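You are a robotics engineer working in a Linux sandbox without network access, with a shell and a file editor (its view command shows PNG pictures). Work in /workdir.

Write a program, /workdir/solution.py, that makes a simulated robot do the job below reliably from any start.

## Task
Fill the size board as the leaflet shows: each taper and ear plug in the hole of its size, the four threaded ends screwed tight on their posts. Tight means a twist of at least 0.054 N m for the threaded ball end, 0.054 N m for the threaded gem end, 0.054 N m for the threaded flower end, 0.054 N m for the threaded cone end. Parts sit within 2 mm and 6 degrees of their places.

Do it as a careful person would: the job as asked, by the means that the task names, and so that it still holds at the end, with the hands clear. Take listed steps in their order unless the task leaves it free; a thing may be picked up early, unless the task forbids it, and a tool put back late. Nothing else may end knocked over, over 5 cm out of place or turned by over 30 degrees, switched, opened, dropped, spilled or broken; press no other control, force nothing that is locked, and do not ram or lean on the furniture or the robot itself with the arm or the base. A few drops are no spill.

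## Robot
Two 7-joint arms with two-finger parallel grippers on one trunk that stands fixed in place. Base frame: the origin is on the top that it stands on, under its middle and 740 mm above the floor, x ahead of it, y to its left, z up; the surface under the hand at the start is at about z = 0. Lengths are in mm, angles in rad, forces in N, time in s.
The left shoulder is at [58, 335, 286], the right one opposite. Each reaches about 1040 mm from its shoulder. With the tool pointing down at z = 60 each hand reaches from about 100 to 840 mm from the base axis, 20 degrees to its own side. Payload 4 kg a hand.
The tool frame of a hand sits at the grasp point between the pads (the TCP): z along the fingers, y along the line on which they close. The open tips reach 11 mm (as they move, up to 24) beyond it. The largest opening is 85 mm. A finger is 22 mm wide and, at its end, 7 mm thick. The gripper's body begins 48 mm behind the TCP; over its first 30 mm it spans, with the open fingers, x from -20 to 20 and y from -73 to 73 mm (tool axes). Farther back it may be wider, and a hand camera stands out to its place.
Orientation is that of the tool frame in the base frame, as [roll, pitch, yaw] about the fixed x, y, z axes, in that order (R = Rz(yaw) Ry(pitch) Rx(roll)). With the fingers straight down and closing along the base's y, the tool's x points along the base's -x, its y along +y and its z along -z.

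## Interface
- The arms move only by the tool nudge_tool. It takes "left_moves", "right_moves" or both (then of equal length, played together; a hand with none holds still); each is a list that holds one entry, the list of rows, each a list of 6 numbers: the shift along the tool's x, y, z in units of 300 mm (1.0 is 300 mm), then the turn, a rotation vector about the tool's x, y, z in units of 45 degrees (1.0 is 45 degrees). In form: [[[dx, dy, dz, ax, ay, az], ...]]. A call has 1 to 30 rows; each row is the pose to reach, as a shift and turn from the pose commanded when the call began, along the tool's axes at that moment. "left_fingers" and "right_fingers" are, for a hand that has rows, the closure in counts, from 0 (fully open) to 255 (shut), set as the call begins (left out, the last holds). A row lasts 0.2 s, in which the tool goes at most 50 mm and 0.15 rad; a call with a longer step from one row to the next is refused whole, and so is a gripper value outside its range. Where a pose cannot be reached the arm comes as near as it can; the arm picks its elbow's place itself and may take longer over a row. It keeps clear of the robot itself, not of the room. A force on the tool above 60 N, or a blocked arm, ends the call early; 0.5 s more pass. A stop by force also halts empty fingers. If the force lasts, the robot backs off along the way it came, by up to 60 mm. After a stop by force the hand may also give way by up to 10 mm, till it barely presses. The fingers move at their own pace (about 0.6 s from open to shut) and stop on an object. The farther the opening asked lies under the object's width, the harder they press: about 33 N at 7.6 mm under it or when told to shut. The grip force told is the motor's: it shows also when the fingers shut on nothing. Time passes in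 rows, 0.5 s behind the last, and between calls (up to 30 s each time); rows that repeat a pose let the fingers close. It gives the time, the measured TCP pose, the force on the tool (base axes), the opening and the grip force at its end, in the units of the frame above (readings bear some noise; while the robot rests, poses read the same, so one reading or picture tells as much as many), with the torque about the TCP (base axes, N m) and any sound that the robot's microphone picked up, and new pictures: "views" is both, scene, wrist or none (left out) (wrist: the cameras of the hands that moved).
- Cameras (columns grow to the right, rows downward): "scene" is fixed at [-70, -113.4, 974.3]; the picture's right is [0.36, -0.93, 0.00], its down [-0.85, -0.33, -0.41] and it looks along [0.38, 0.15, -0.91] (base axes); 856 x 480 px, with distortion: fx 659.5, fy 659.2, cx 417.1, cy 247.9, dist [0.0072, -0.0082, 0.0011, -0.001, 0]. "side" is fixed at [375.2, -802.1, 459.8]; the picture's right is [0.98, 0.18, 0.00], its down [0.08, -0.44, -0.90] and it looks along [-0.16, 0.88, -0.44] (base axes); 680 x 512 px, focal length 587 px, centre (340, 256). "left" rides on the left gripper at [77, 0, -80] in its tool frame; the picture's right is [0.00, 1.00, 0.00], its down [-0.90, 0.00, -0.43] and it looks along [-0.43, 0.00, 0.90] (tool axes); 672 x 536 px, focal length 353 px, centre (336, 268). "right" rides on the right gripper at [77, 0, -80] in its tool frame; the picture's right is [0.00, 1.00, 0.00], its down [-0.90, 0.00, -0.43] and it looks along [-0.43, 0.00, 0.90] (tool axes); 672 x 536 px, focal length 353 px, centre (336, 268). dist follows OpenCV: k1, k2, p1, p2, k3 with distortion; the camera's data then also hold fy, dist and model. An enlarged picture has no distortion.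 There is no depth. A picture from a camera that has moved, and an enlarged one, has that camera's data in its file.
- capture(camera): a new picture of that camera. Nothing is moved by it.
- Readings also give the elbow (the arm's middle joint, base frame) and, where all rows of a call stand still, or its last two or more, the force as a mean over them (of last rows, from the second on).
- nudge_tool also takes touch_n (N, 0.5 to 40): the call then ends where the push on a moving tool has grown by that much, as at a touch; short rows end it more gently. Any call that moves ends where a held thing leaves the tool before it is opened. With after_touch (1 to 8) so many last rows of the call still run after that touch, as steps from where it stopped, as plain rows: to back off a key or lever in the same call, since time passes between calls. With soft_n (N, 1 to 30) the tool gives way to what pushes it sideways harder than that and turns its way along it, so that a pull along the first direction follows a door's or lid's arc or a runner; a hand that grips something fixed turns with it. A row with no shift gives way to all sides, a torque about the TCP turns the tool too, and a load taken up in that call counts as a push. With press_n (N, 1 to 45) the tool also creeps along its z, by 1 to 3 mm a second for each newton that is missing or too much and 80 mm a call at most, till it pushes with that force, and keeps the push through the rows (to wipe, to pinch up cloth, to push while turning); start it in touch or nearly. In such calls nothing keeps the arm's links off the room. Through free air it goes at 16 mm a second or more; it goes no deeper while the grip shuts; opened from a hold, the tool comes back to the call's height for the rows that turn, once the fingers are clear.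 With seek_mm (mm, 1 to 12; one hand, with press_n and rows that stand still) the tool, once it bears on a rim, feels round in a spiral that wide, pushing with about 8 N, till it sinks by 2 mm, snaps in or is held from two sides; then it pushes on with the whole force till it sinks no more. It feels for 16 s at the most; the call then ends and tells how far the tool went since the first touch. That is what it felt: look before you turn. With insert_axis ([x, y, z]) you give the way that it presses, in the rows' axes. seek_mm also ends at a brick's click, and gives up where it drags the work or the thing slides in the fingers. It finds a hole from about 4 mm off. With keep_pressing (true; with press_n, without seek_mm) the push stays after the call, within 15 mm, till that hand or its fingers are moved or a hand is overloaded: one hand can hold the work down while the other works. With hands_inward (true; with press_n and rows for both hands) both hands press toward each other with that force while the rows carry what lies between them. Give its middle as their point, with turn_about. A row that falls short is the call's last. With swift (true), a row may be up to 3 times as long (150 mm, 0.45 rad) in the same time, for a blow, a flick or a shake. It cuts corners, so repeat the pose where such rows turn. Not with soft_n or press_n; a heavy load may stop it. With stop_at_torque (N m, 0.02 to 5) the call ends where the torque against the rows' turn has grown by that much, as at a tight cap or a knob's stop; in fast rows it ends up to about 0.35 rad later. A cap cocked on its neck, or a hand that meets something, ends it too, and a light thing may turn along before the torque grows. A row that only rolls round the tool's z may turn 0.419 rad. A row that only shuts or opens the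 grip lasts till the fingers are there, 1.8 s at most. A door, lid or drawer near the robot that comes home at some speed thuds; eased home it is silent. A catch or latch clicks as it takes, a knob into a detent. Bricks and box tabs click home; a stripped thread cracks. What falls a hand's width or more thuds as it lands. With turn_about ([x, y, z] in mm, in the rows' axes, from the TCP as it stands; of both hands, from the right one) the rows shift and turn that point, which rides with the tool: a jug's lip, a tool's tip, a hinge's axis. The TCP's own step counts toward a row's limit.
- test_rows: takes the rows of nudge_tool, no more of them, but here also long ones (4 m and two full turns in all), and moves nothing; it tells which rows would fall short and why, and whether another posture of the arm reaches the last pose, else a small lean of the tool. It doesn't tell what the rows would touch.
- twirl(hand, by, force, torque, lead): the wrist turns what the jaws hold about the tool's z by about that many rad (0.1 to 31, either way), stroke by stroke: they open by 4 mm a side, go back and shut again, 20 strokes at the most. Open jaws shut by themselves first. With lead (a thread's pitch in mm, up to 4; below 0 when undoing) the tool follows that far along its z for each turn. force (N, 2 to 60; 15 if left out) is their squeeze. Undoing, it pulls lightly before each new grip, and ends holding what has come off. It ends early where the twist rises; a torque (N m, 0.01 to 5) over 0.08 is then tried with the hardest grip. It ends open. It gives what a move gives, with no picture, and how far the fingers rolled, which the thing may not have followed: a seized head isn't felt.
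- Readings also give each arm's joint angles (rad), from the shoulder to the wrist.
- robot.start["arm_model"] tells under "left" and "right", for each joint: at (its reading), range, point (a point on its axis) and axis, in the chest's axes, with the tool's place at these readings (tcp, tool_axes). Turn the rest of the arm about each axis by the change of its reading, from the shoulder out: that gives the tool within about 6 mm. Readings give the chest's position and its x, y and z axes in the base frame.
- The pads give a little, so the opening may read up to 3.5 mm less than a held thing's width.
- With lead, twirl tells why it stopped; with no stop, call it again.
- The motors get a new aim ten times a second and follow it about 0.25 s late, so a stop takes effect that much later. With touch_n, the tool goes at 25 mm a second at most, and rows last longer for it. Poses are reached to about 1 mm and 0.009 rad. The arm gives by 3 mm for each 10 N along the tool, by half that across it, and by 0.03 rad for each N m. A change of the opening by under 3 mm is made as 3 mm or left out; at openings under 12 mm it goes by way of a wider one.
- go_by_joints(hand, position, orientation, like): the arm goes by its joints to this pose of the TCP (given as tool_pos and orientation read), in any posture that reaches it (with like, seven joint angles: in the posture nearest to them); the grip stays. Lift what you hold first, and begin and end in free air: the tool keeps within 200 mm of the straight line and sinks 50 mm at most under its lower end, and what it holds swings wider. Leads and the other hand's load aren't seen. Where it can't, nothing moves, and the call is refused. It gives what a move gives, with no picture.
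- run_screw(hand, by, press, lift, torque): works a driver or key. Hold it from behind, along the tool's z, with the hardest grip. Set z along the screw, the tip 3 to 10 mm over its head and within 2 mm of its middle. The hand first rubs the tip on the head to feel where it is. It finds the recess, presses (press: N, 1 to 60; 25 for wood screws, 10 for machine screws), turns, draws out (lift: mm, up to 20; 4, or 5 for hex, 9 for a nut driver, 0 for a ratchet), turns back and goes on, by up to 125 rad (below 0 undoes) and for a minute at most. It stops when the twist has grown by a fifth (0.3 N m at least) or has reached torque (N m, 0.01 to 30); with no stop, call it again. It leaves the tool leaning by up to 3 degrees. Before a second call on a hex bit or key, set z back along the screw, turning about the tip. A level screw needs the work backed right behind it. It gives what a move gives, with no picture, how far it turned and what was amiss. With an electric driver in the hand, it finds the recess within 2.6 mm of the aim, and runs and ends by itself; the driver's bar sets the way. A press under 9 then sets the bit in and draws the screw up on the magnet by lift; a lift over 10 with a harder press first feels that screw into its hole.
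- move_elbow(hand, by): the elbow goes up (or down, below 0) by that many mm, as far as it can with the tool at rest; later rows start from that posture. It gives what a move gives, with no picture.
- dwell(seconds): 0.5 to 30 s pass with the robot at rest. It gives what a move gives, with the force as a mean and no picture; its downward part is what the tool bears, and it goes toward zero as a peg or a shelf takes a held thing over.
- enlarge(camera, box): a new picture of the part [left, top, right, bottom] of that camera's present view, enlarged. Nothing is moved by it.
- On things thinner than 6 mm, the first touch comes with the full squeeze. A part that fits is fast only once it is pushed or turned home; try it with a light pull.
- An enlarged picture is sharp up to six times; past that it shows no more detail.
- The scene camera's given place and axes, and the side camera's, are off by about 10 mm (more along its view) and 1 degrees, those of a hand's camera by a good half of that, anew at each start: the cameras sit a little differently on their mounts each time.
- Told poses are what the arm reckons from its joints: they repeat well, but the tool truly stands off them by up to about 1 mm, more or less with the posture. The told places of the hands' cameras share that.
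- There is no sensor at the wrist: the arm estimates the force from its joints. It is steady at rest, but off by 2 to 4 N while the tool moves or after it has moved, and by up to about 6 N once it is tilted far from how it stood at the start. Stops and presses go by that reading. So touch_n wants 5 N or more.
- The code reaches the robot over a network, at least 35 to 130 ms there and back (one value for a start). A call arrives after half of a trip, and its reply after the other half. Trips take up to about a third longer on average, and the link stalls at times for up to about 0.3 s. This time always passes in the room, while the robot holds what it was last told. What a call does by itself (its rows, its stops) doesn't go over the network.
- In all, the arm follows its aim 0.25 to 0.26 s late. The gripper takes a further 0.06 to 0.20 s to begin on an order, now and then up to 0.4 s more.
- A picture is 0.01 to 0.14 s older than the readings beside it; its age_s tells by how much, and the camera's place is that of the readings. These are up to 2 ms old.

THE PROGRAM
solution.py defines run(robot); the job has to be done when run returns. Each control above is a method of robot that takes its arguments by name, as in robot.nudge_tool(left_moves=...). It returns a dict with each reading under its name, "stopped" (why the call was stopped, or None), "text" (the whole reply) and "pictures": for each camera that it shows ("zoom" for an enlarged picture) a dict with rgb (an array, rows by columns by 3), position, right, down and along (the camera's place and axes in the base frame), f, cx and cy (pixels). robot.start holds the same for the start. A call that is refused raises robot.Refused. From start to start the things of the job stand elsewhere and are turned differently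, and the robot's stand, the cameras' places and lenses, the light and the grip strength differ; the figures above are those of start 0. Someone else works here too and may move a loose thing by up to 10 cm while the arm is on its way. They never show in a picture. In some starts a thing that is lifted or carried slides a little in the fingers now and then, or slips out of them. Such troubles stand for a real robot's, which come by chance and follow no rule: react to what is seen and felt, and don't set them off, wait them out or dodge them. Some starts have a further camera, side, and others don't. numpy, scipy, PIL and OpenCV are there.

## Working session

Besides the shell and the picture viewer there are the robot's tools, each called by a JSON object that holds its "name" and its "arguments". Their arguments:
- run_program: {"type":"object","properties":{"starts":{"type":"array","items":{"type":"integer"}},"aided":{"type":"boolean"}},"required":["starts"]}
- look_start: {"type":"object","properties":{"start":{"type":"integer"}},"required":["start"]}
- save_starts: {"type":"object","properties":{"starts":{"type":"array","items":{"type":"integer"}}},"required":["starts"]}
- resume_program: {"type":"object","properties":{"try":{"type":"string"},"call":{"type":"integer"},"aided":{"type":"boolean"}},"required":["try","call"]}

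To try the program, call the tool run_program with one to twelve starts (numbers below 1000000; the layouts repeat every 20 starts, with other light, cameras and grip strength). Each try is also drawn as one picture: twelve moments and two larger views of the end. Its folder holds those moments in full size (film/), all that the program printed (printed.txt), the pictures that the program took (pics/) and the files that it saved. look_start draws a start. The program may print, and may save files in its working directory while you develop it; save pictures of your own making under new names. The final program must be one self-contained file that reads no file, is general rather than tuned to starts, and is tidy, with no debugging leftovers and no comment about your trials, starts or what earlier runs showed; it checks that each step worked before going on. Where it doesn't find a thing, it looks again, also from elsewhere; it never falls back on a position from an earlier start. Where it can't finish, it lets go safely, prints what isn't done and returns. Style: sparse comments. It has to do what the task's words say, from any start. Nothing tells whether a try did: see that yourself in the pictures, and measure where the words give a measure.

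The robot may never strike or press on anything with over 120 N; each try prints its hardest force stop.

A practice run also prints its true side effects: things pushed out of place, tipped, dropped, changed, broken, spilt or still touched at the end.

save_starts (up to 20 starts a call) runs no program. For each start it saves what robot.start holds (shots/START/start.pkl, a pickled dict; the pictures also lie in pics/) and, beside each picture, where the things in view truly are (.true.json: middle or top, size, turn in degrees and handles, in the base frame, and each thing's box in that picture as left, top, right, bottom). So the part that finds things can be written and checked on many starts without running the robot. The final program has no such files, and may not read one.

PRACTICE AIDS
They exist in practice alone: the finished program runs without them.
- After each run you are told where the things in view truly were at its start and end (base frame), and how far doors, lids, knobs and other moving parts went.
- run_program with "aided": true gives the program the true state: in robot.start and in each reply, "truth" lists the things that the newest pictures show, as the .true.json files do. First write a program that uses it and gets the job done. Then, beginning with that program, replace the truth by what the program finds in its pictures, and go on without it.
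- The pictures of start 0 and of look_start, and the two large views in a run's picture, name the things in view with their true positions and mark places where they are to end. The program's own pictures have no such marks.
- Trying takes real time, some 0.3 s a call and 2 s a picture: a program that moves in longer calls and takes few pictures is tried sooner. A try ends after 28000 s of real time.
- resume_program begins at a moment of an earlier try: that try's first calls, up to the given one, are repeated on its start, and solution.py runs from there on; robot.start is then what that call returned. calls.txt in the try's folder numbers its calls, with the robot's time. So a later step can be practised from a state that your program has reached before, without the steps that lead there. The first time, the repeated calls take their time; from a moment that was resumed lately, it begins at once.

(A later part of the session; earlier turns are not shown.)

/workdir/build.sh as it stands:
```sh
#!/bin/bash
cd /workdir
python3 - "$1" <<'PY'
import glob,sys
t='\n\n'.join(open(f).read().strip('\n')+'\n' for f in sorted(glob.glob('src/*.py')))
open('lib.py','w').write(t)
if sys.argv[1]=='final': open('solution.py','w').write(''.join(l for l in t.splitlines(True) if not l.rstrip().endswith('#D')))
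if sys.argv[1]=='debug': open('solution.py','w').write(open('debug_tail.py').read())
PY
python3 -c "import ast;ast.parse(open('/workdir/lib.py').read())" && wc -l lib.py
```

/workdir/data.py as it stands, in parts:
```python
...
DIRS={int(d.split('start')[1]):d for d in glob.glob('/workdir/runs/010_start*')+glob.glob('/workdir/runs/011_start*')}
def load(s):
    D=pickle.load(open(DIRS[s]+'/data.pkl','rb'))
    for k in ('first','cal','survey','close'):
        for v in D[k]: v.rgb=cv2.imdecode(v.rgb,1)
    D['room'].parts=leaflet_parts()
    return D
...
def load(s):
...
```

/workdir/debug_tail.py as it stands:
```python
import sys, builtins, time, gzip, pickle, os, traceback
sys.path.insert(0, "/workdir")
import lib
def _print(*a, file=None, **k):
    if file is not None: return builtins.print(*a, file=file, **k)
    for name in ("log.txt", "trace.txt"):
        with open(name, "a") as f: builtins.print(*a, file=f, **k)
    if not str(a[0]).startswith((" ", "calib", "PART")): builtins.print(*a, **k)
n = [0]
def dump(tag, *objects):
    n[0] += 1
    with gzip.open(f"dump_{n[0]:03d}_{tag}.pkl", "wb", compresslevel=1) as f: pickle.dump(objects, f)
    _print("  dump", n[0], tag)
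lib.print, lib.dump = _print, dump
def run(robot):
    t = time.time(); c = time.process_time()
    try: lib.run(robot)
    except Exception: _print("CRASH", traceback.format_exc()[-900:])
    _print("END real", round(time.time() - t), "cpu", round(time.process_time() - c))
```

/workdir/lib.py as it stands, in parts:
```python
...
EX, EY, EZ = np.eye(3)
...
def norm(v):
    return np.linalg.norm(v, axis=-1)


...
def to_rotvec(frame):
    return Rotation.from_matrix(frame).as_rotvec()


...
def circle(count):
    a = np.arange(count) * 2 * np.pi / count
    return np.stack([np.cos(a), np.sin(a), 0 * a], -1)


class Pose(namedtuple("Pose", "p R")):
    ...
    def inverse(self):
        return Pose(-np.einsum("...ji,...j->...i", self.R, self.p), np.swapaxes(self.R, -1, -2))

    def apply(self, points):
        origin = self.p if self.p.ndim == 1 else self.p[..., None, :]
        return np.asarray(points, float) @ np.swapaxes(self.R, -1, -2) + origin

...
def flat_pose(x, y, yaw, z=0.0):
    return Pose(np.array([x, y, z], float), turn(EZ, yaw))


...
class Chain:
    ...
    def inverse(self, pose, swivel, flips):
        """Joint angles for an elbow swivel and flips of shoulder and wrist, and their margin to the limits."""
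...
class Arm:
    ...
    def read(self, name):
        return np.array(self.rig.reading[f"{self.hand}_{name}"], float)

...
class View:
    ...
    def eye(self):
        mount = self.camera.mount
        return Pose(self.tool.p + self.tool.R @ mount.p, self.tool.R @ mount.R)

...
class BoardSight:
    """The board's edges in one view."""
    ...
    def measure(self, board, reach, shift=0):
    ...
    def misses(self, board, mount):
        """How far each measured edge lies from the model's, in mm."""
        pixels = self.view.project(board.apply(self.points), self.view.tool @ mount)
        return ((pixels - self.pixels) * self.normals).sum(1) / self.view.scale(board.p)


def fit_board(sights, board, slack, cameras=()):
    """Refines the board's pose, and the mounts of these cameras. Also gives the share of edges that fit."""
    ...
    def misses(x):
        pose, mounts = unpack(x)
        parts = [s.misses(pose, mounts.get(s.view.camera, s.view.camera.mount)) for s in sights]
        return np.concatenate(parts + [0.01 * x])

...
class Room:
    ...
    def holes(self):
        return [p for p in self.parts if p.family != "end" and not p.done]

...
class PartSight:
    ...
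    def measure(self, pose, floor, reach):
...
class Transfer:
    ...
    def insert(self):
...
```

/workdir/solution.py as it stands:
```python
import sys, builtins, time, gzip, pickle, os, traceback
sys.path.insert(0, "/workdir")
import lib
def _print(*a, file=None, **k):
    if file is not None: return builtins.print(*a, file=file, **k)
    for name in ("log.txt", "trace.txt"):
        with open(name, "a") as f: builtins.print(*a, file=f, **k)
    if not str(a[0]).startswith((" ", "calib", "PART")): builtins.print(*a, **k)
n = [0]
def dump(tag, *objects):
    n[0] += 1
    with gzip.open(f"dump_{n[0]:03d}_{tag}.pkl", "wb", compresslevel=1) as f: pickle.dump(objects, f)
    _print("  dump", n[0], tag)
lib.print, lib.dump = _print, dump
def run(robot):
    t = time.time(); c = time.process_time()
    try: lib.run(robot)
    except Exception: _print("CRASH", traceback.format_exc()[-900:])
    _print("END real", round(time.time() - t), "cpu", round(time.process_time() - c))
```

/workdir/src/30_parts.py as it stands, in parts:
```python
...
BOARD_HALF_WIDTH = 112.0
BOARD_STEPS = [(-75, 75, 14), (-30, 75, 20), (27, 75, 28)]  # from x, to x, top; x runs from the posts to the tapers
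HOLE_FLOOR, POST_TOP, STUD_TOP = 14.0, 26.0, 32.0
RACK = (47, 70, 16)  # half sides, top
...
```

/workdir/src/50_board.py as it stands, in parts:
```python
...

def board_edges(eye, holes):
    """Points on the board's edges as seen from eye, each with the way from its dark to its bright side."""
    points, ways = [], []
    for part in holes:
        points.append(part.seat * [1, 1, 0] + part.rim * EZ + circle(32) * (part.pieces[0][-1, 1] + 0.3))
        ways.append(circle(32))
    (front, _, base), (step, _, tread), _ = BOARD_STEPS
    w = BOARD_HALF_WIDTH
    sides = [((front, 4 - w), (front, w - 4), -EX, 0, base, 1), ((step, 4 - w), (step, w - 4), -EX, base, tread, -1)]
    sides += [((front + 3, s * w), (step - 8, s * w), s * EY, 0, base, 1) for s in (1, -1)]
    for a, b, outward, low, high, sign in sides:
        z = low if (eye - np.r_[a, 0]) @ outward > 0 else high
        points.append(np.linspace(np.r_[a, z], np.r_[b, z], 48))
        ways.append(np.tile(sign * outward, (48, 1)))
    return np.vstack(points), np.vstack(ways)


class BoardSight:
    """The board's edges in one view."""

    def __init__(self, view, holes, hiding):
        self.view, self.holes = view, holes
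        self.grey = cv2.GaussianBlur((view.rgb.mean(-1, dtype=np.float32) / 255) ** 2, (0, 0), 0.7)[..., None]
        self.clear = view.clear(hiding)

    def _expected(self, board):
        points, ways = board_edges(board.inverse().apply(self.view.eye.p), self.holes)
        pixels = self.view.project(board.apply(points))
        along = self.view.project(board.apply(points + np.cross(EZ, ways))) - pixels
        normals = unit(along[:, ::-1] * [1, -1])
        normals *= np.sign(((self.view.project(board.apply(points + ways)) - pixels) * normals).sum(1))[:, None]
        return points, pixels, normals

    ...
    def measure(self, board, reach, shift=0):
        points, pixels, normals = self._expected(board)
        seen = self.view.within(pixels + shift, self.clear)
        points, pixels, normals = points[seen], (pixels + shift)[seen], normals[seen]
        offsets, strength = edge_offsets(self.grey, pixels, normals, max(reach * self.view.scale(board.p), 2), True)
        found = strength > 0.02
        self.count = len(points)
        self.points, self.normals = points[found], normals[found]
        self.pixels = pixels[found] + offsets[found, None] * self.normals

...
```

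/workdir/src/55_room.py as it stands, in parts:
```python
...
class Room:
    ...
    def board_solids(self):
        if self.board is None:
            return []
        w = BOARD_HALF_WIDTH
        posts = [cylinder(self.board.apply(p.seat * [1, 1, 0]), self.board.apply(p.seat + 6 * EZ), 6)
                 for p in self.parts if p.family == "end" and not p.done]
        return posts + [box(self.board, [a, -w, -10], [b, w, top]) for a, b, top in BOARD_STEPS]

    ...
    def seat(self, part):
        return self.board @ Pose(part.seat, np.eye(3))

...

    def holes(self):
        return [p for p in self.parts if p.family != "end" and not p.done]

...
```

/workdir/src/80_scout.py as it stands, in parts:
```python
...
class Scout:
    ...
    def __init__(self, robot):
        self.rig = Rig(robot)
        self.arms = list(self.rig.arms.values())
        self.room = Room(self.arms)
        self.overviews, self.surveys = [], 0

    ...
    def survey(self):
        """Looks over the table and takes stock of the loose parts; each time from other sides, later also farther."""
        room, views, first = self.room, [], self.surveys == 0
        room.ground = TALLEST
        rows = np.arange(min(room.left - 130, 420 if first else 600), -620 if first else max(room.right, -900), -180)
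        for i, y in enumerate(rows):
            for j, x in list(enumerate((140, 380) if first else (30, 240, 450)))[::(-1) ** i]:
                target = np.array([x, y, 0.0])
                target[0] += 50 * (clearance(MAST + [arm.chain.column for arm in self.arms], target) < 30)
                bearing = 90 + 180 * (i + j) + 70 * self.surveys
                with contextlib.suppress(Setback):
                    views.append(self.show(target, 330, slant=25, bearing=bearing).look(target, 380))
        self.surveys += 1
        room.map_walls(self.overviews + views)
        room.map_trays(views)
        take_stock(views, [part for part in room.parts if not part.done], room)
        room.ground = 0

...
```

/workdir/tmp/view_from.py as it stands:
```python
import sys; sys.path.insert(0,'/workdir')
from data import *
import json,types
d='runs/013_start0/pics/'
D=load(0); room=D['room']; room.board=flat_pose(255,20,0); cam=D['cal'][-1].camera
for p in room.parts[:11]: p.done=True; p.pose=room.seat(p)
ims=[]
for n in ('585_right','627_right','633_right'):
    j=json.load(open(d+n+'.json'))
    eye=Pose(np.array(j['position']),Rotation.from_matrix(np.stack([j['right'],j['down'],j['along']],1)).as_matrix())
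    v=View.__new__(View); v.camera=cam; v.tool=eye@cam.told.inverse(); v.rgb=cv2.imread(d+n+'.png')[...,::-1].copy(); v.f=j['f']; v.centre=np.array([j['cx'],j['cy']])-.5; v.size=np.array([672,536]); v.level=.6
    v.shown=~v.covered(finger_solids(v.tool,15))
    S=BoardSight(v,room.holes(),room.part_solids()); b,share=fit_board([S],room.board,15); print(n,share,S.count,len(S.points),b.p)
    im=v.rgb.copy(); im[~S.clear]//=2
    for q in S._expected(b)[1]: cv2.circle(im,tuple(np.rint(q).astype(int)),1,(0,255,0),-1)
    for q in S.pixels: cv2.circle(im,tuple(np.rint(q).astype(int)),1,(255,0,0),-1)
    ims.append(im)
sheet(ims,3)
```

View /workdir/tmp/m.png

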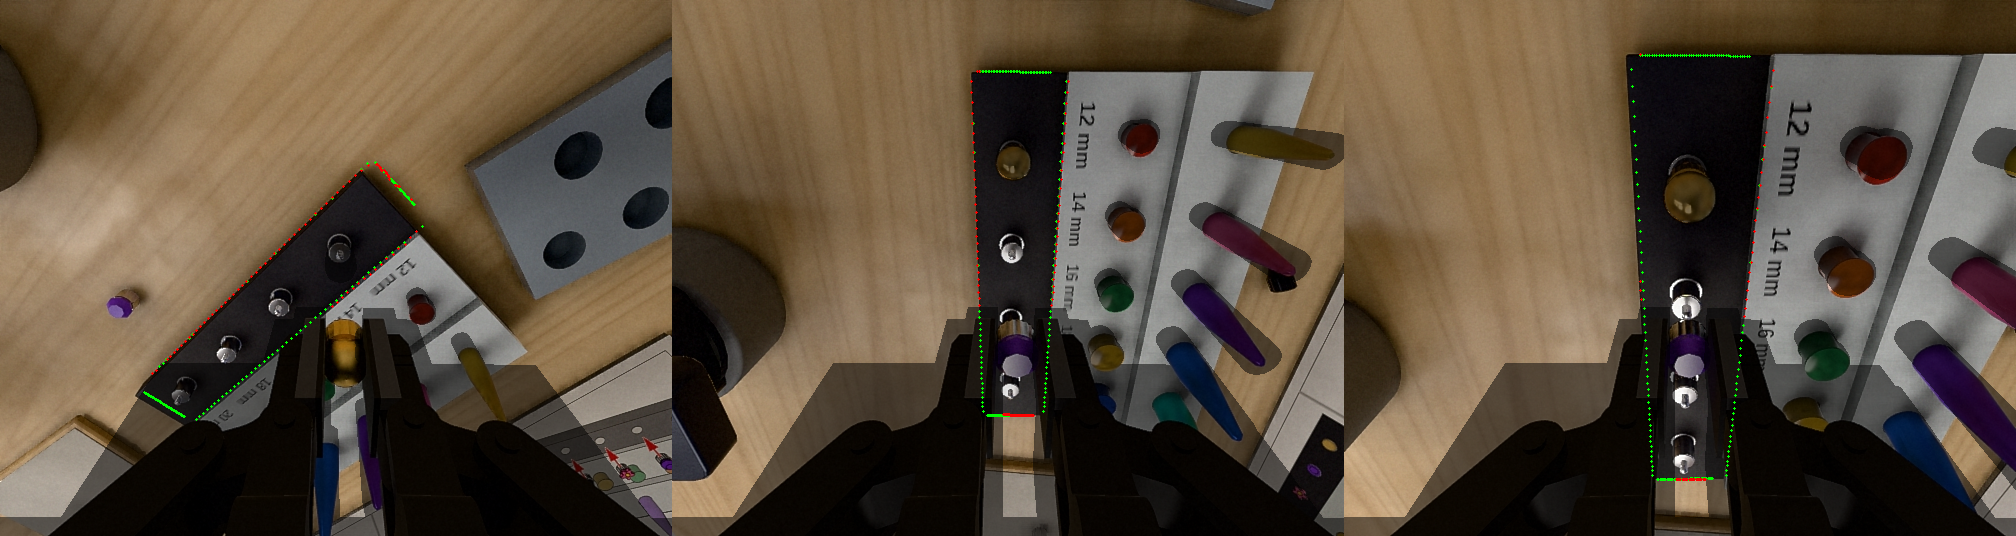

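```bash
cd /workdir; cat > tmp/t_edges.py <<'E'
import sys; sys.path.insert(0,'/workdir')
from data import *
import lib,collections
w=112
def line(a,b,z,way): return np.linspace(np.r_[a,z],np.r_[b,z],40),np.tile(way,(40,1))
G={}
for z in (0,14):
    G[f'front z{z}']=[(line((-75,4-w),(-75,w-4),z,-EX),-EX)]
    G[f'bside z{z}']=[(line((-72,s*w),(-38,s*w),z,s*EY),s*EY) for s in (1,-1)]
for z in (14,20): G[f'step z{z}']=[(line((-30,4-w),(-30,w-4),z,EX),-EX)]
for z in (20,28): G[f'riser z{z}']=[(line((27,4-w),(27,w-4),z,EX*(1 if z==28 else -1)),-EX)]
G['pside 20']=[(line((-27,s*w),(20,s*w),20,-s*EY),s*EY) for s in (1,-1)]
G['pside 28']=[(line((30,s*w),(72,s*w),28,-s*EY),s*EY) for s in (1,-1)]
G['back 28']=[(line((75,4-w),(75,w-4),28,-EX),EX)]
G['post']=[((np.array([-55,y,26])+6*circle(24),-circle(24)),None) for y in (75,25,-25,-75)]
R=collections.defaultdict(list)
orig=lib.board_edges
for s in sorted(DIRS):
    D=load(s); room=D['room']
    for v in D['cal']:
        if norm(v.eye.p-room.board.p)>330: continue
        lib.board_edges=lambda eye,holes: tuple(a[:320] for a in orig(eye,holes))
        S=BoardSight(v,room.holes(),[]); b,_=fit_board([S],room.board,2); eye=b.inverse().apply(v.eye.p)
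        for g,L in G.items():
            for (P,W),out in L:
                lib.board_edges=lambda eye,holes:(P,W)
                S.measure(b,1.5)
                if S.count<10: continue
                m=S.misses(b,v.camera.mount); side='' if out is None else 'out' if (eye-P[0])@out>10 else 'in'
                R[g,side].append((len(m)/S.count,np.median(m) if len(m)>3 else np.nan,np.median(np.abs(m-np.median(m))) if len(m)>3 else np.nan))
for k in sorted(R):
    a=np.array(R[k]); print(k,len(a),'found',np.percentile(a[:,0],[10,50]),'offset',np.nanpercentile(a[:,1],[5,25,50,75,95]),'mad',np.nanmedian(a[:,2]).round(2))
E
python3 tmp/t_edges.py 2>&1 | tail -30
```

```text
('back 28', 'in') 66 found [1. 1.] offset [0.14 0.19 0.25 0.3  0.4 ] mad 0.04
('back 28', 'out') 22 found [1. 1.] offset [0.18 0.22 0.26 0.31 0.42] mad 0.06
('bside z0', 'in') 176 found [0. 0.] offset [-1.46 -1.04 -0.82 -0.31 -0.1 ] mad 0.03
('bside z14', 'in') 176 found [0.23 1.  ] offset [-0.52 -0.08  0.11  0.24  0.48] mad 0.04
('front z0', 'in') 66 found [0. 0.] offset [-0.49  0.12  0.44  0.69  1.02] mad 0.68
('front z0', 'out') 22 found [1. 1.] offset [-0.17 -0.11 -0.06  0.02  0.11] mad 0.08
('front z14', 'in') 66 found [1. 1.] offset [0.01 0.11 0.21 0.27 0.41] mad 0.06
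('front z14', 'out') 22 found [0.15 1.  ] offset [-1.49 -1.48 -1.47 -1.46 -1.42] mad 0.0
('post', '') 352 found [1. 1.] offset [-0.3  -0.12  0.02  0.14  0.32] mad 0.18
('pside 20', 'in') 176 found [1. 1.] offset [-0.17  0.01  0.12  0.23  0.41] mad 0.03
('pside 28', 'in') 176 found [1. 1.] offset [0.13 0.28 0.41 0.53 0.68] mad 0.03
('riser z20', 'in') 24 found [0. 0.] offset [-0.    0.03  0.07  0.49  0.82] mad 0.78
('riser z20', 'out') 64 found [0.16 0.69] offset [-1.49 -1.47 -1.46 -1.15 -1.1 ] mad 0.0
('riser z28', 'in') 24 found [1. 1.] offset [1.01 1.08 1.09 1.12 1.14] mad 0.05
('riser z28', 'out') 64 found [1. 1.] offset [0.83 0.91 1.05 1.13 1.17] mad 0.08
('step z14', 'in') 66 found [0.17 1.  ] offset [0.11 0.93 1.06 1.2  1.48] mad 0.08
('step z14', 'out') 22 found [1. 1.] offset [-1.48 -1.45 -1.43 -1.38 -1.33] mad 0.02
('step z20', 'in') 66 found [1. 1.] offset [0.01 0.09 0.13 0.16 0.21] mad 0.06
('step z20', 'out') 22 found [1. 1.] offset [-0.03  0.05  0.14  0.19  0.3 ] mad 0.11
```

```bash
cd /workdir; python3 - <<'E'
p='src/50_board.py'; s=open(p).read()
old=s[s.index("def board_edges("):s.index("class BoardSight:")]
s=s.replace(old,'''def board_edges(eye, empty):
    """Points on the board's edges as seen from eye, each with the way from its dark to its bright side."""
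    points, ways = [], []
    for part in empty:
        is_post = part.family == "end"
        radius, z = (POST_RADIUS, POST_TOP) if is_post else (part.pieces[0][-1, 1] + 0.3, part.rim)
        points.append(np.r_[part.seat[:2], z] + radius * circle(32))
        ways.append(-circle(32) if is_post else circle(32))
    (front, back, base), (step, _, tread), (riser, _, top) = BOARD_STEPS
    w = BOARD_HALF_WIDTH
    across = [(front, base * (eye[0] > front), -EX), (step, tread, EX), (riser, top, EX), (back + 0.1, top, -EX)]
    lines = [([x, 4 - w, z], [x, w - 4, z], way, 40) for x, z, way in across]
    for s in (1, -1):
        along = [(front, step, base * (s * eye[1] < w), s * EY), (step, riser, tread, -s * EY), (riser, back, top, -s * EY)]
        lines += [([a + 3, s * w, z], [b - 7, s * w, z], way, 20) for a, b, z, way in along]
    for a, b, way, count in lines:
        points.append(np.linspace(a, b, count))
        ways.append(np.tile(way, (count, 1)))
    return np.vstack(points), np.vstack(ways)


''')
s=s.replace("def __init__(self, view, holes, hiding):\n        self.view, self.holes = view, holes","def __init__(self, view, empty, hiding):\n        self.view, self.empty = view, empty").replace("self.holes)","self.empty)")
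s=s.replace("found = strength > 0.02","found = strength > 0.03 * self.view.level ** 2")
open(p,'w').write(s)
p='src/30_parts.py'; s=open(p).read()
s=s.replace("(27, 75, 28)]","(26, 75, 28)]").replace("HOLE_FLOOR, POST_TOP, STUD_TOP = 14.0, 26.0, 32.0","HOLE_FLOOR, POST_TOP, STUD_TOP, POST_RADIUS = 14.0, 26.0, 32.0, 6.0")
open(p,'w').write(s)
p='src/55_room.py'; s=open(p).read()
s=s.replace('''    def holes(self):
        return [p for p in self.parts if p.family != "end" and not p.done]''','''    def pending(self):
        return [part for part in self.parts if not part.done]''').replace("self.board.apply(p.seat + 6 * EZ), 6)","self.board.apply(p.seat + 6 * EZ), POST_RADIUS)")
open(p,'w').write(s)
E
sed -i 's/room.holes()/room.pending()/g; s/\[part for part in room.parts if not part.done\]/room.pending()/' src/80_scout.py data.py tmp/view_from.py; ./build.sh debug; python3 tmp/view_from.py
cat > tmp/t_cal.py <<'E'
import sys; sys.path.insert(0,'/workdir')
from data import *
for s in sorted(DIRS):
    D=load(s); room=D['room']; out=[]
    for cam in (D['cal'][0].camera,D['cal'][-1].camera):
        V=[v for v in D['cal'] if v.camera is cam]; old=cam.mount; cam.mount=cam.told
        b,q=fit_board([BoardSight(v,room.pending(),[]) for v in V],room.board@flat_pose(3,-4,.02),18,[cam])
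        d=old.inverse()@cam.mount; E=[fit_board([BoardSight(v,room.pending(),[])],b,2)[0].p-b.p for v in V]
        out.append(f'{q:.2f} {b.p[:2]} d{d.p} {to_rotvec(d.R)*1000} scatter {np.std(E,0)[:2]}')
    print(s,[t['centre'][:2] for t in D['truth2'] if 'board' in t['name']] if 'truth2' in D else '',*out,sep='\n   ')
E
python3 tmp/t_cal.py
```

```text
1757 lib.py
585_right 0.865979381443299 194 175 [255.81  19.33   0.  ]
627_right 0.7644787644787645 259 235 [255.44  18.62   0.  ]
633_right 0.6984924623115578 199 181 [255.29  18.53   0.  ]
0
   []
   0.97 [255.36  19.52] d[-0.15  0.16  0.27] [0.73 0.41 1.88] scatter [0.13 0.08]
   0.97 [255.13  19.78] d[ 0.23 -0.11  0.27] [-0.43 -0.99  0.37] scatter [0.05 0.03]
1
   []
   0.98 [304.63 -80.08] d[-0.13 -0.07  0.34] [-0.18  0.26  3.22] scatter [0.11 0.09]
   0.98 [304.62 -79.76] d[ 0.2  -0.03  0.42] [-0.16 -0.82 -0.59] scatter [0.07 0.04]
2
   []
   0.97 [305.66 -31.05] d[-0.27  0.13  0.44] [0.91 0.74 2.44] scatter [0.08 0.1 ]
   0.96 [305.05 -30.69] d[ 0.45 -0.41  0.35] [-1.63 -1.33 -1.71] scatter [0.12 0.17]
3
   []
   0.98 [304.83 -29.73] d[0.44 0.16 0.61] [ 0.62 -1.79 -4.2 ] scatter [0.1  0.08]
   0.97 [304.57 -30.63] d[-0.59 -0.05  0.46] [-0.4   2.29 -0.16] scatter [0.09 0.08]
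4
   []
   0.98 [305.17 -79.6 ] d[0.26 0.18 0.22] [ 1.04 -1.54  5.2 ] scatter [0.08 0.08]
   0.98 [303.69 -80.17] d[-2.23 -0.81  0.7 ] [-5.1   6.55  3.66] scatter [0.1  0.08]
5
   []
   0.97 [304.76  70.12] d[0.12 0.23 0.26] [ 1.09 -0.55 -0.87] scatter [0.05 0.05]
   0.97 [304.3   69.76] d[-0.5  -0.07  0.34] [-0.71  1.48  2.4 ] scatter [0.07 0.18]
6
   []
   0.98 [ 305.08 -129.89] d[ 0.03 -0.13  0.27] [-0.49  0.42 -5.65] scatter [0.07 0.04]
   0.97 [ 305.25 -130.19] d[-0.01  0.21  0.24] [ 0.94 -0.66  5.52] scatter [0.14 0.1 ]
7
   []
   0.97 [255.41  69.75] d[-0.26  0.16  0.55] [ 1.    1.15 -1.6 ] scatter [0.04 0.06]
   0.98 [255.    70.25] d[ 0.35 -0.14  0.23] [-0.62 -1.66  2.84] scatter [0.09 0.1 ]
8
   []
   0.98 [305.22  69.97] d[0.18 0.24 0.34] [ 1.14 -1.35  6.83] scatter [0.03 0.04]
   0.98 [304.68  70.05] d[-0.02 -0.19  0.35] [-0.73  0.15 -2.34] scatter [0.06 0.07]
13
   []
   0.98 [305.09  69.38] d[-0.07  0.01  0.3 ] [-0.18 -0.48  9.88] scatter [0.06 0.15]
   0.98 [305.18  69.77] d[0.15 0.05 0.34] [ 0.2  -0.43 -3.22] scatter [0.06 0.08]
14
   [[305.0, -30.0]]
   0.97 [305.55 -29.91] d[0.37 0.01 0.17] [ 0.38 -2.13  7.85] scatter [0.11 0.16]
   0.97 [304.1  -31.18] d[0.52 0.52 0.9 ] [-1.63  1.11  4.33] scatter [0.06 0.09]
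```

{"name": "run_program", "arguments": {"starts": [0,1,2,3]}}

```text
start 0: the program ran to its end; ended at 1933 s after 822 calls; force stops 0; side effects: none; picture: runs/014_start0/film.png
truly, at the start (base frame, mm): stretching taper middle [259.0, 260.0, 37.0], turned -101.0 degrees; stone ear plug middle [155.0, -213.0, 19.0], turned -93.0 degrees; stretching taper middle [311.0, 273.0, 38.0], turned -101.0 degrees; stone ear plug middle [416.0, -243.0, 10.0], turned 41.0 degrees; stretching taper middle [251.0, 216.0, 40.0], turned -101.0 degrees; stone ear plug middle [95.0, -123.0, 10.0], turned 100.0 degrees; stretching taper middle [293.0, 185.0, 41.0], turned -101.0 degrees; stone ear plug middle [94.0, 23.0, 10.0], turned -87.0 degrees; stretching taper middle [306.0, 375.0, 39.0], turned -107.0 degrees; stone ear plug middle [360.0, -39.0, 10.0], turned -171.0 degrees; threaded ball end middle [266.0, -377.0, 7.0], turned -106.0 degrees; threaded gem end middle [133.0, -35.0, 8.0], turned -20.0 degrees; threaded flower end middle [229.0, -252.0, 16.0], turned 164.0 degrees; threaded cone end middle [367.0, 23.0, 6.0], turned 89.0 degrees; pompom keyring middle [599.0, -310.0, 309.0], turned -94.0 degrees; pompom keyring middle [599.0, -400.0, 309.0], turned -89.0 degrees
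truly, at the end (base frame, mm): stretching taper middle [306.0, 104.0, 47.0], turned 82.0 degrees; stone ear plug middle [259.0, 104.0, 24.0], turned -139.0 degrees; stretching taper middle [306.0, 62.0, 48.0], turned -141.0 degrees; stone ear plug middle [259.0, 62.0, 24.0], turned 125.0 degrees; stretching taper middle [306.0, 20.0, 50.0], turned -148.0 degrees; stone ear plug middle [259.0, 20.0, 24.0], turned -131.0 degrees; stretching taper middle [306.0, -22.0, 51.0], turned -132.0 degrees; stone ear plug middle [259.0, -22.0, 24.0], turned 107.0 degrees; stretching taper middle [305.0, -64.0, 53.0], turned -160.0 degrees; stone ear plug middle [259.0, -64.0, 24.0], turned 177.0 degrees; threaded ball end middle [200.0, 95.0, 37.0], turned -172.0 degrees; threaded gem end middle [200.0, 45.0, 34.0], turned -9.0 degrees; threaded flower end middle [200.0, -6.0, 33.0], turned 173.0 degrees; threaded cone end middle [367.0, 23.0, 6.0], turned 89.0 degrees; pompom keyring middle [599.0, -490.0, 309.0], turned -84.0 degrees; pompom keyring middle [599.0, -400.0, 309.0], turned -89.0 degrees
SETBACK the 20 mm taper doesn't go in
SETBACK the threaded gem end isn't where it was
SETBACK not seen
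SETBACK no grasp gets at the threaded cone end
SETBACK no grasp gets at the threaded cone end
SETBACK no grasp gets at the threaded cone end
SETBACK no grasp gets at the threaded cone end
SETBACK no grasp gets at the threaded cone end
SETBACK no grasp gets at the threaded cone end
SETBACK no grasp gets at the threaded cone end
SETBACK no grasp gets at the threaded cone end
END real 1028 cpu 116

start 1: the program ran to its end; ended at 3691 s after 1637 calls; force stops 0; side effects: none; picture: runs/014_start1/film.png
truly, at the start (base frame, mm): stretching taper middle [371.0, 211.0, 37.0], turned -91.0 degrees; stone ear plug middle [198.0, -276.0, 7.0], turned -90.0 degrees; stretching taper middle [420.0, 232.0, 38.0], turned -91.0 degrees; stone ear plug middle [162.0, -300.0, 10.0], turned 168.0 degrees; stretching taper middle [370.0, 166.0, 40.0], turned -91.0 degrees; stone ear plug middle [131.0, -248.0, 10.0], turned -43.0 degrees; stretching taper middle [417.0, 142.0, 41.0], turned -91.0 degrees; stone ear plug middle [163.0, -171.0, 10.0], turned -82.0 degrees; stretching taper middle [230.0, 241.0, 39.0], turned -7.0 degrees; stone ear plug middle [180.0, -55.0, 10.0], turned -57.0 degrees; threaded ball end middle [395.0, -305.0, 7.0], turned 30.0 degrees; threaded gem end middle [410.0, -236.0, 8.0], turned 102.0 degrees; threaded flower end middle [145.0, -134.0, 7.0], turned -171.0 degrees; threaded cone end middle [360.0, -465.0, 6.0], turned 176.0 degrees; pompom keyring middle [649.0, -410.0, 309.0], turned -94.0 degrees; pompom keyring middle [649.0, -590.0, 309.0], turned -84.0 degrees
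truly, at the end (base frame, mm): stretching taper middle [356.0, 3.0, 47.0], turned -42.0 degrees; stone ear plug middle [308.0, 3.0, 24.0], turned -160.0 degrees; stretching taper middle [355.0, -39.0, 48.0], turned -166.0 degrees; stone ear plug middle [147.0, -107.0, 8.0], turned 111.0 degrees; stretching taper middle [356.0, -80.0, 50.0], turned -74.0 degrees; stone ear plug middle [309.0, -81.0, 24.0], turned -143.0 degrees; stretching taper middle [356.0, -123.0, 51.0], turned -89.0 degrees; stone ear plug middle [309.0, -122.0, 24.0], turned 156.0 degrees; stretching taper middle [356.0, -164.0, 53.0], turned -60.0 degrees; stone ear plug middle [309.0, -164.0, 24.0], turned 22.0 degrees; threaded ball end middle [250.0, -6.0, 37.0], turned 97.0 degrees; threaded gem end middle [250.0, -56.0, 34.0], turned 129.0 degrees; threaded flower end middle [249.0, -105.0, 33.0], turned 44.0 degrees; threaded cone end middle [489.0, -494.0, 5.0], turned -152.0 degrees; pompom keyring middle [649.0, -500.0, 309.0], turned -89.0 degrees; suede tassel middle [649.0, 430.0, 305.0], turned -96.0 degrees
SETBACK stopped in row 2 (left hand): the held thing left the tool; the commanded pose is now the measured one
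SETBACK stopped (left hand): the held thing left the tool; the commanded pose is now the measured one
SETBACK not seen
SETBACK stopped (left hand): the held thing left the tool; the commanded pose is now the measured one
SETBACK not seen
SETBACK stopped in row 3 (right hand): the held thing left the tool; the commanded pose is now the measured one
SETBACK stopped (left hand): the held thing left the tool; the commanded pose is now the measured one
SETBACK not seen
SETBACK no grasp gets at the 14 mm ear plug
SETBACK no grasp gets at the 14 mm ear plug
SETBACK no grasp gets at the 14 mm ear plug
SETBACK no grasp gets at the 14 mm ear plug
SETBACK no grasp gets at the 14 mm ear plug
SETBACK stopped in row 4 (left hand): the held thing left the tool; the commanded pose is now the measured one
SETBACK the right arm found no way
SETBACK the right arm found no way
SETBACK the left arm found no way
SETBACK not seen
END real 1775 cpu 227

start 2: the program ran to its end; ended at 2022 s after 858 calls; force stops 0; side effects: none; picture: runs/014_start2/film.png
truly, at the start (base frame, mm): stretching taper middle [306.0, 239.0, 37.0], turned -96.0 degrees; stone ear plug middle [314.0, -290.0, 19.0], turned 115.0 degrees; stretching taper middle [357.0, 256.0, 38.0], turned -96.0 degrees; stone ear plug middle [343.0, -436.0, 10.0], turned -16.0 degrees; stretching taper middle [301.0, 195.0, 40.0], turned -96.0 degrees; stone ear plug middle [140.0, -297.0, 10.0], turned 107.0 degrees; stretching taper middle [347.0, 167.0, 41.0], turned -96.0 degrees; stone ear plug middle [134.0, -139.0, 10.0], turned 46.0 degrees; stretching taper middle [204.0, 149.0, 39.0], turned 60.0 degrees; stone ear plug middle [314.0, -238.0, 19.0], turned -35.0 degrees; threaded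 ball end middle [145.0, -350.0, 7.0], turned -66.0 degrees; threaded gem end middle [194.0, -53.0, 8.0], turned -165.0 degrees; threaded flower end middle [152.0, -94.0, 7.0], turned -11.0 degrees; threaded cone end middle [411.0, 89.0, 6.0], turned 165.0 degrees; pompom keyring middle [649.0, -450.0, 309.0], turned -89.0 degrees; pompom keyring middle [649.0, -360.0, 309.0], turned -94.0 degrees
truly, at the end (base frame, mm): stretching taper middle [356.0, 54.0, 47.0], turned 96.0 degrees; stone ear plug middle [309.0, 54.0, 24.0], turned 43.0 degrees; stretching taper middle [356.0, 12.0, 48.0], turned -127.0 degrees; stone ear plug middle [309.0, 12.0, 24.0], turned -142.0 degrees; stretching taper middle [356.0, -30.0, 50.0], turned -134.0 degrees; stone ear plug middle [309.0, -30.0, 24.0], turned -89.0 degrees; stretching taper middle [356.0, -72.0, 51.0], turned -119.0 degrees; stone ear plug middle [309.0, -72.0, 24.0], turned 172.0 degrees; stretching taper middle [356.0, -114.0, 53.0], turned 18.0 degrees; stone ear plug middle [309.0, -114.0, 24.0], turned 78.0 degrees; threaded ball end middle [250.0, 45.0, 37.0], turned -103.0 degrees; threaded gem end middle [250.0, -5.0, 34.0], turned -100.0 degrees; threaded flower end middle [250.0, -54.0, 33.0], turned 15.0 degrees; threaded cone end middle [250.0, -105.0, 37.0], turned -80.0 degrees; pompom keyring middle [649.0, -540.0, 309.0], turned -84.0 degrees; pompom keyring middle [649.0, -450.0, 309.0], turned -89.0 degrees
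END real 1050 cpu 83

start 3: the program ran to its end; ended at 1722 s after 824 calls; force stops 0; side effects: none; picture: runs/014_start3/film.png
truly, at the start (base frame, mm): stretching taper middle [343.0, 241.0, 37.0], turned -116.0 degrees; stone ear plug middle [257.0, -423.0, 10.0], turned 91.0 degrees; stretching taper middle [396.0, 240.0, 38.0], turned -116.0 degrees; stone ear plug middle [419.0, 38.0, 10.0], turned 10.0 degrees; stretching taper middle [323.0, 201.0, 40.0], turned -116.0 degrees; stone ear plug middle [423.0, -163.0, 10.0], turned -12.0 degrees; stretching taper middle [357.0, 159.0, 41.0], turned -116.0 degrees; stone ear plug middle [301.0, -384.0, 10.0], turned -84.0 degrees; stretching taper middle [72.0, 47.0, 39.0], turned -27.0 degrees; stone ear plug middle [455.0, -332.0, 10.0], turned 35.0 degrees; threaded ball end middle [400.0, -286.0, 7.0], turned 121.0 degrees; threaded gem end middle [147.0, -10.0, 8.0], turned 85.0 degrees; threaded flower end middle [421.0, -75.0, 7.0], turned 124.0 degrees; threaded cone end middle [191.0, -379.0, 6.0], turned 84.0 degrees; pompom keyring middle [649.0, -360.0, 309.0], turned -94.0 degrees; suede tassel middle [649.0, 300.0, 305.0], turned -86.0 degrees
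truly, at the end (base frame, mm): stretching taper middle [356.0, 53.0, 47.0], turned 132.0 degrees; stone ear plug middle [309.0, 53.0, 24.0], turned -169.0 degrees; stretching taper middle [356.0, 12.0, 48.0], turned 163.0 degrees; stone ear plug middle [309.0, 11.0, 24.0], turned -12.0 degrees; stretching taper middle [356.0, -31.0, 50.0], turned -142.0 degrees; stone ear plug middle [310.0, -30.0, 24.0], turned 76.0 degrees; stretching taper middle [356.0, -72.0, 51.0], turned 178.0 degrees; stone ear plug middle [309.0, -72.0, 24.0], turned 22.0 degrees; stretching taper middle [72.0, 47.0, 39.0], turned -27.0 degrees; stone ear plug middle [309.0, -114.0, 24.0], turned 90.0 degrees; threaded ball end middle [250.0, 45.0, 37.0], turned -30.0 degrees; threaded gem end middle [250.0, -5.0, 34.0], turned 38.0 degrees; threaded flower end middle [249.0, -55.0, 33.0], turned 85.0 degrees; threaded cone end middle [91.0, -156.0, 7.0], turned 121.0 degrees; pompom keyring middle [649.0, -540.0, 309.0], turned -84.0 degrees; pompom keyring middle [649.0, -450.0, 309.0], turned -89.0 degrees
SETBACK the 20 mm taper isn't where it was
SETBACK the 20 mm taper isn't where it was
SETBACK the 20 mm taper isn't where it was
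SETBACK the 20 mm taper isn't where it was
SETBACK the 20 mm taper isn't where it was
SETBACK the 20 mm taper isn't where it was
SETBACK the 20 mm taper isn't where it was
SETBACK the 20 mm taper isn't where it was
SETBACK the left arm found no way
SETBACK the left arm found no way
SETBACK the left arm found no way
SETBACK the left arm found no way
SETBACK the left arm found no way
SETBACK the left arm found no way
SETBACK the left arm found no way
END real 980 cpu 139
```

```bash
cd /workdir; wc -l src/*.py; cat build.sh; ls runs | tail
```

```text
  119 src/10_base.py
  310 src/20_arm.py
   92 src/30_parts.py
  149 src/40_view.py
   95 src/50_board.py
  175 src/55_room.py
  244 src/60_find.py
  160 src/70_plan.py
  146 src/80_scout.py
  249 src/90_job.py
 1739 total
#!/bin/bash
cd /workdir
python3 - "$1" <<'PY'
import glob,sys
t='\n\n'.join(open(f).read().strip('\n')+'\n' for f in sorted(glob.glob('src/*.py')))
open('lib.py','w').write(t)
if sys.argv[1]=='final': open('solution.py','w').write(''.join(l for l in t.splitlines(True) if not l.rstrip().endswith('#D')))
if sys.argv[1]=='debug': open('solution.py','w').write(open('debug_tail.py').read())
PY
python3 -c "import ast;ast.parse(open('/workdir/lib.py').read())" && wc -l lib.py
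011_start4
011_start5
011_start7
011_start8
012_start0
013_start0
014_start0
014_start1
014_start2
014_start3
```

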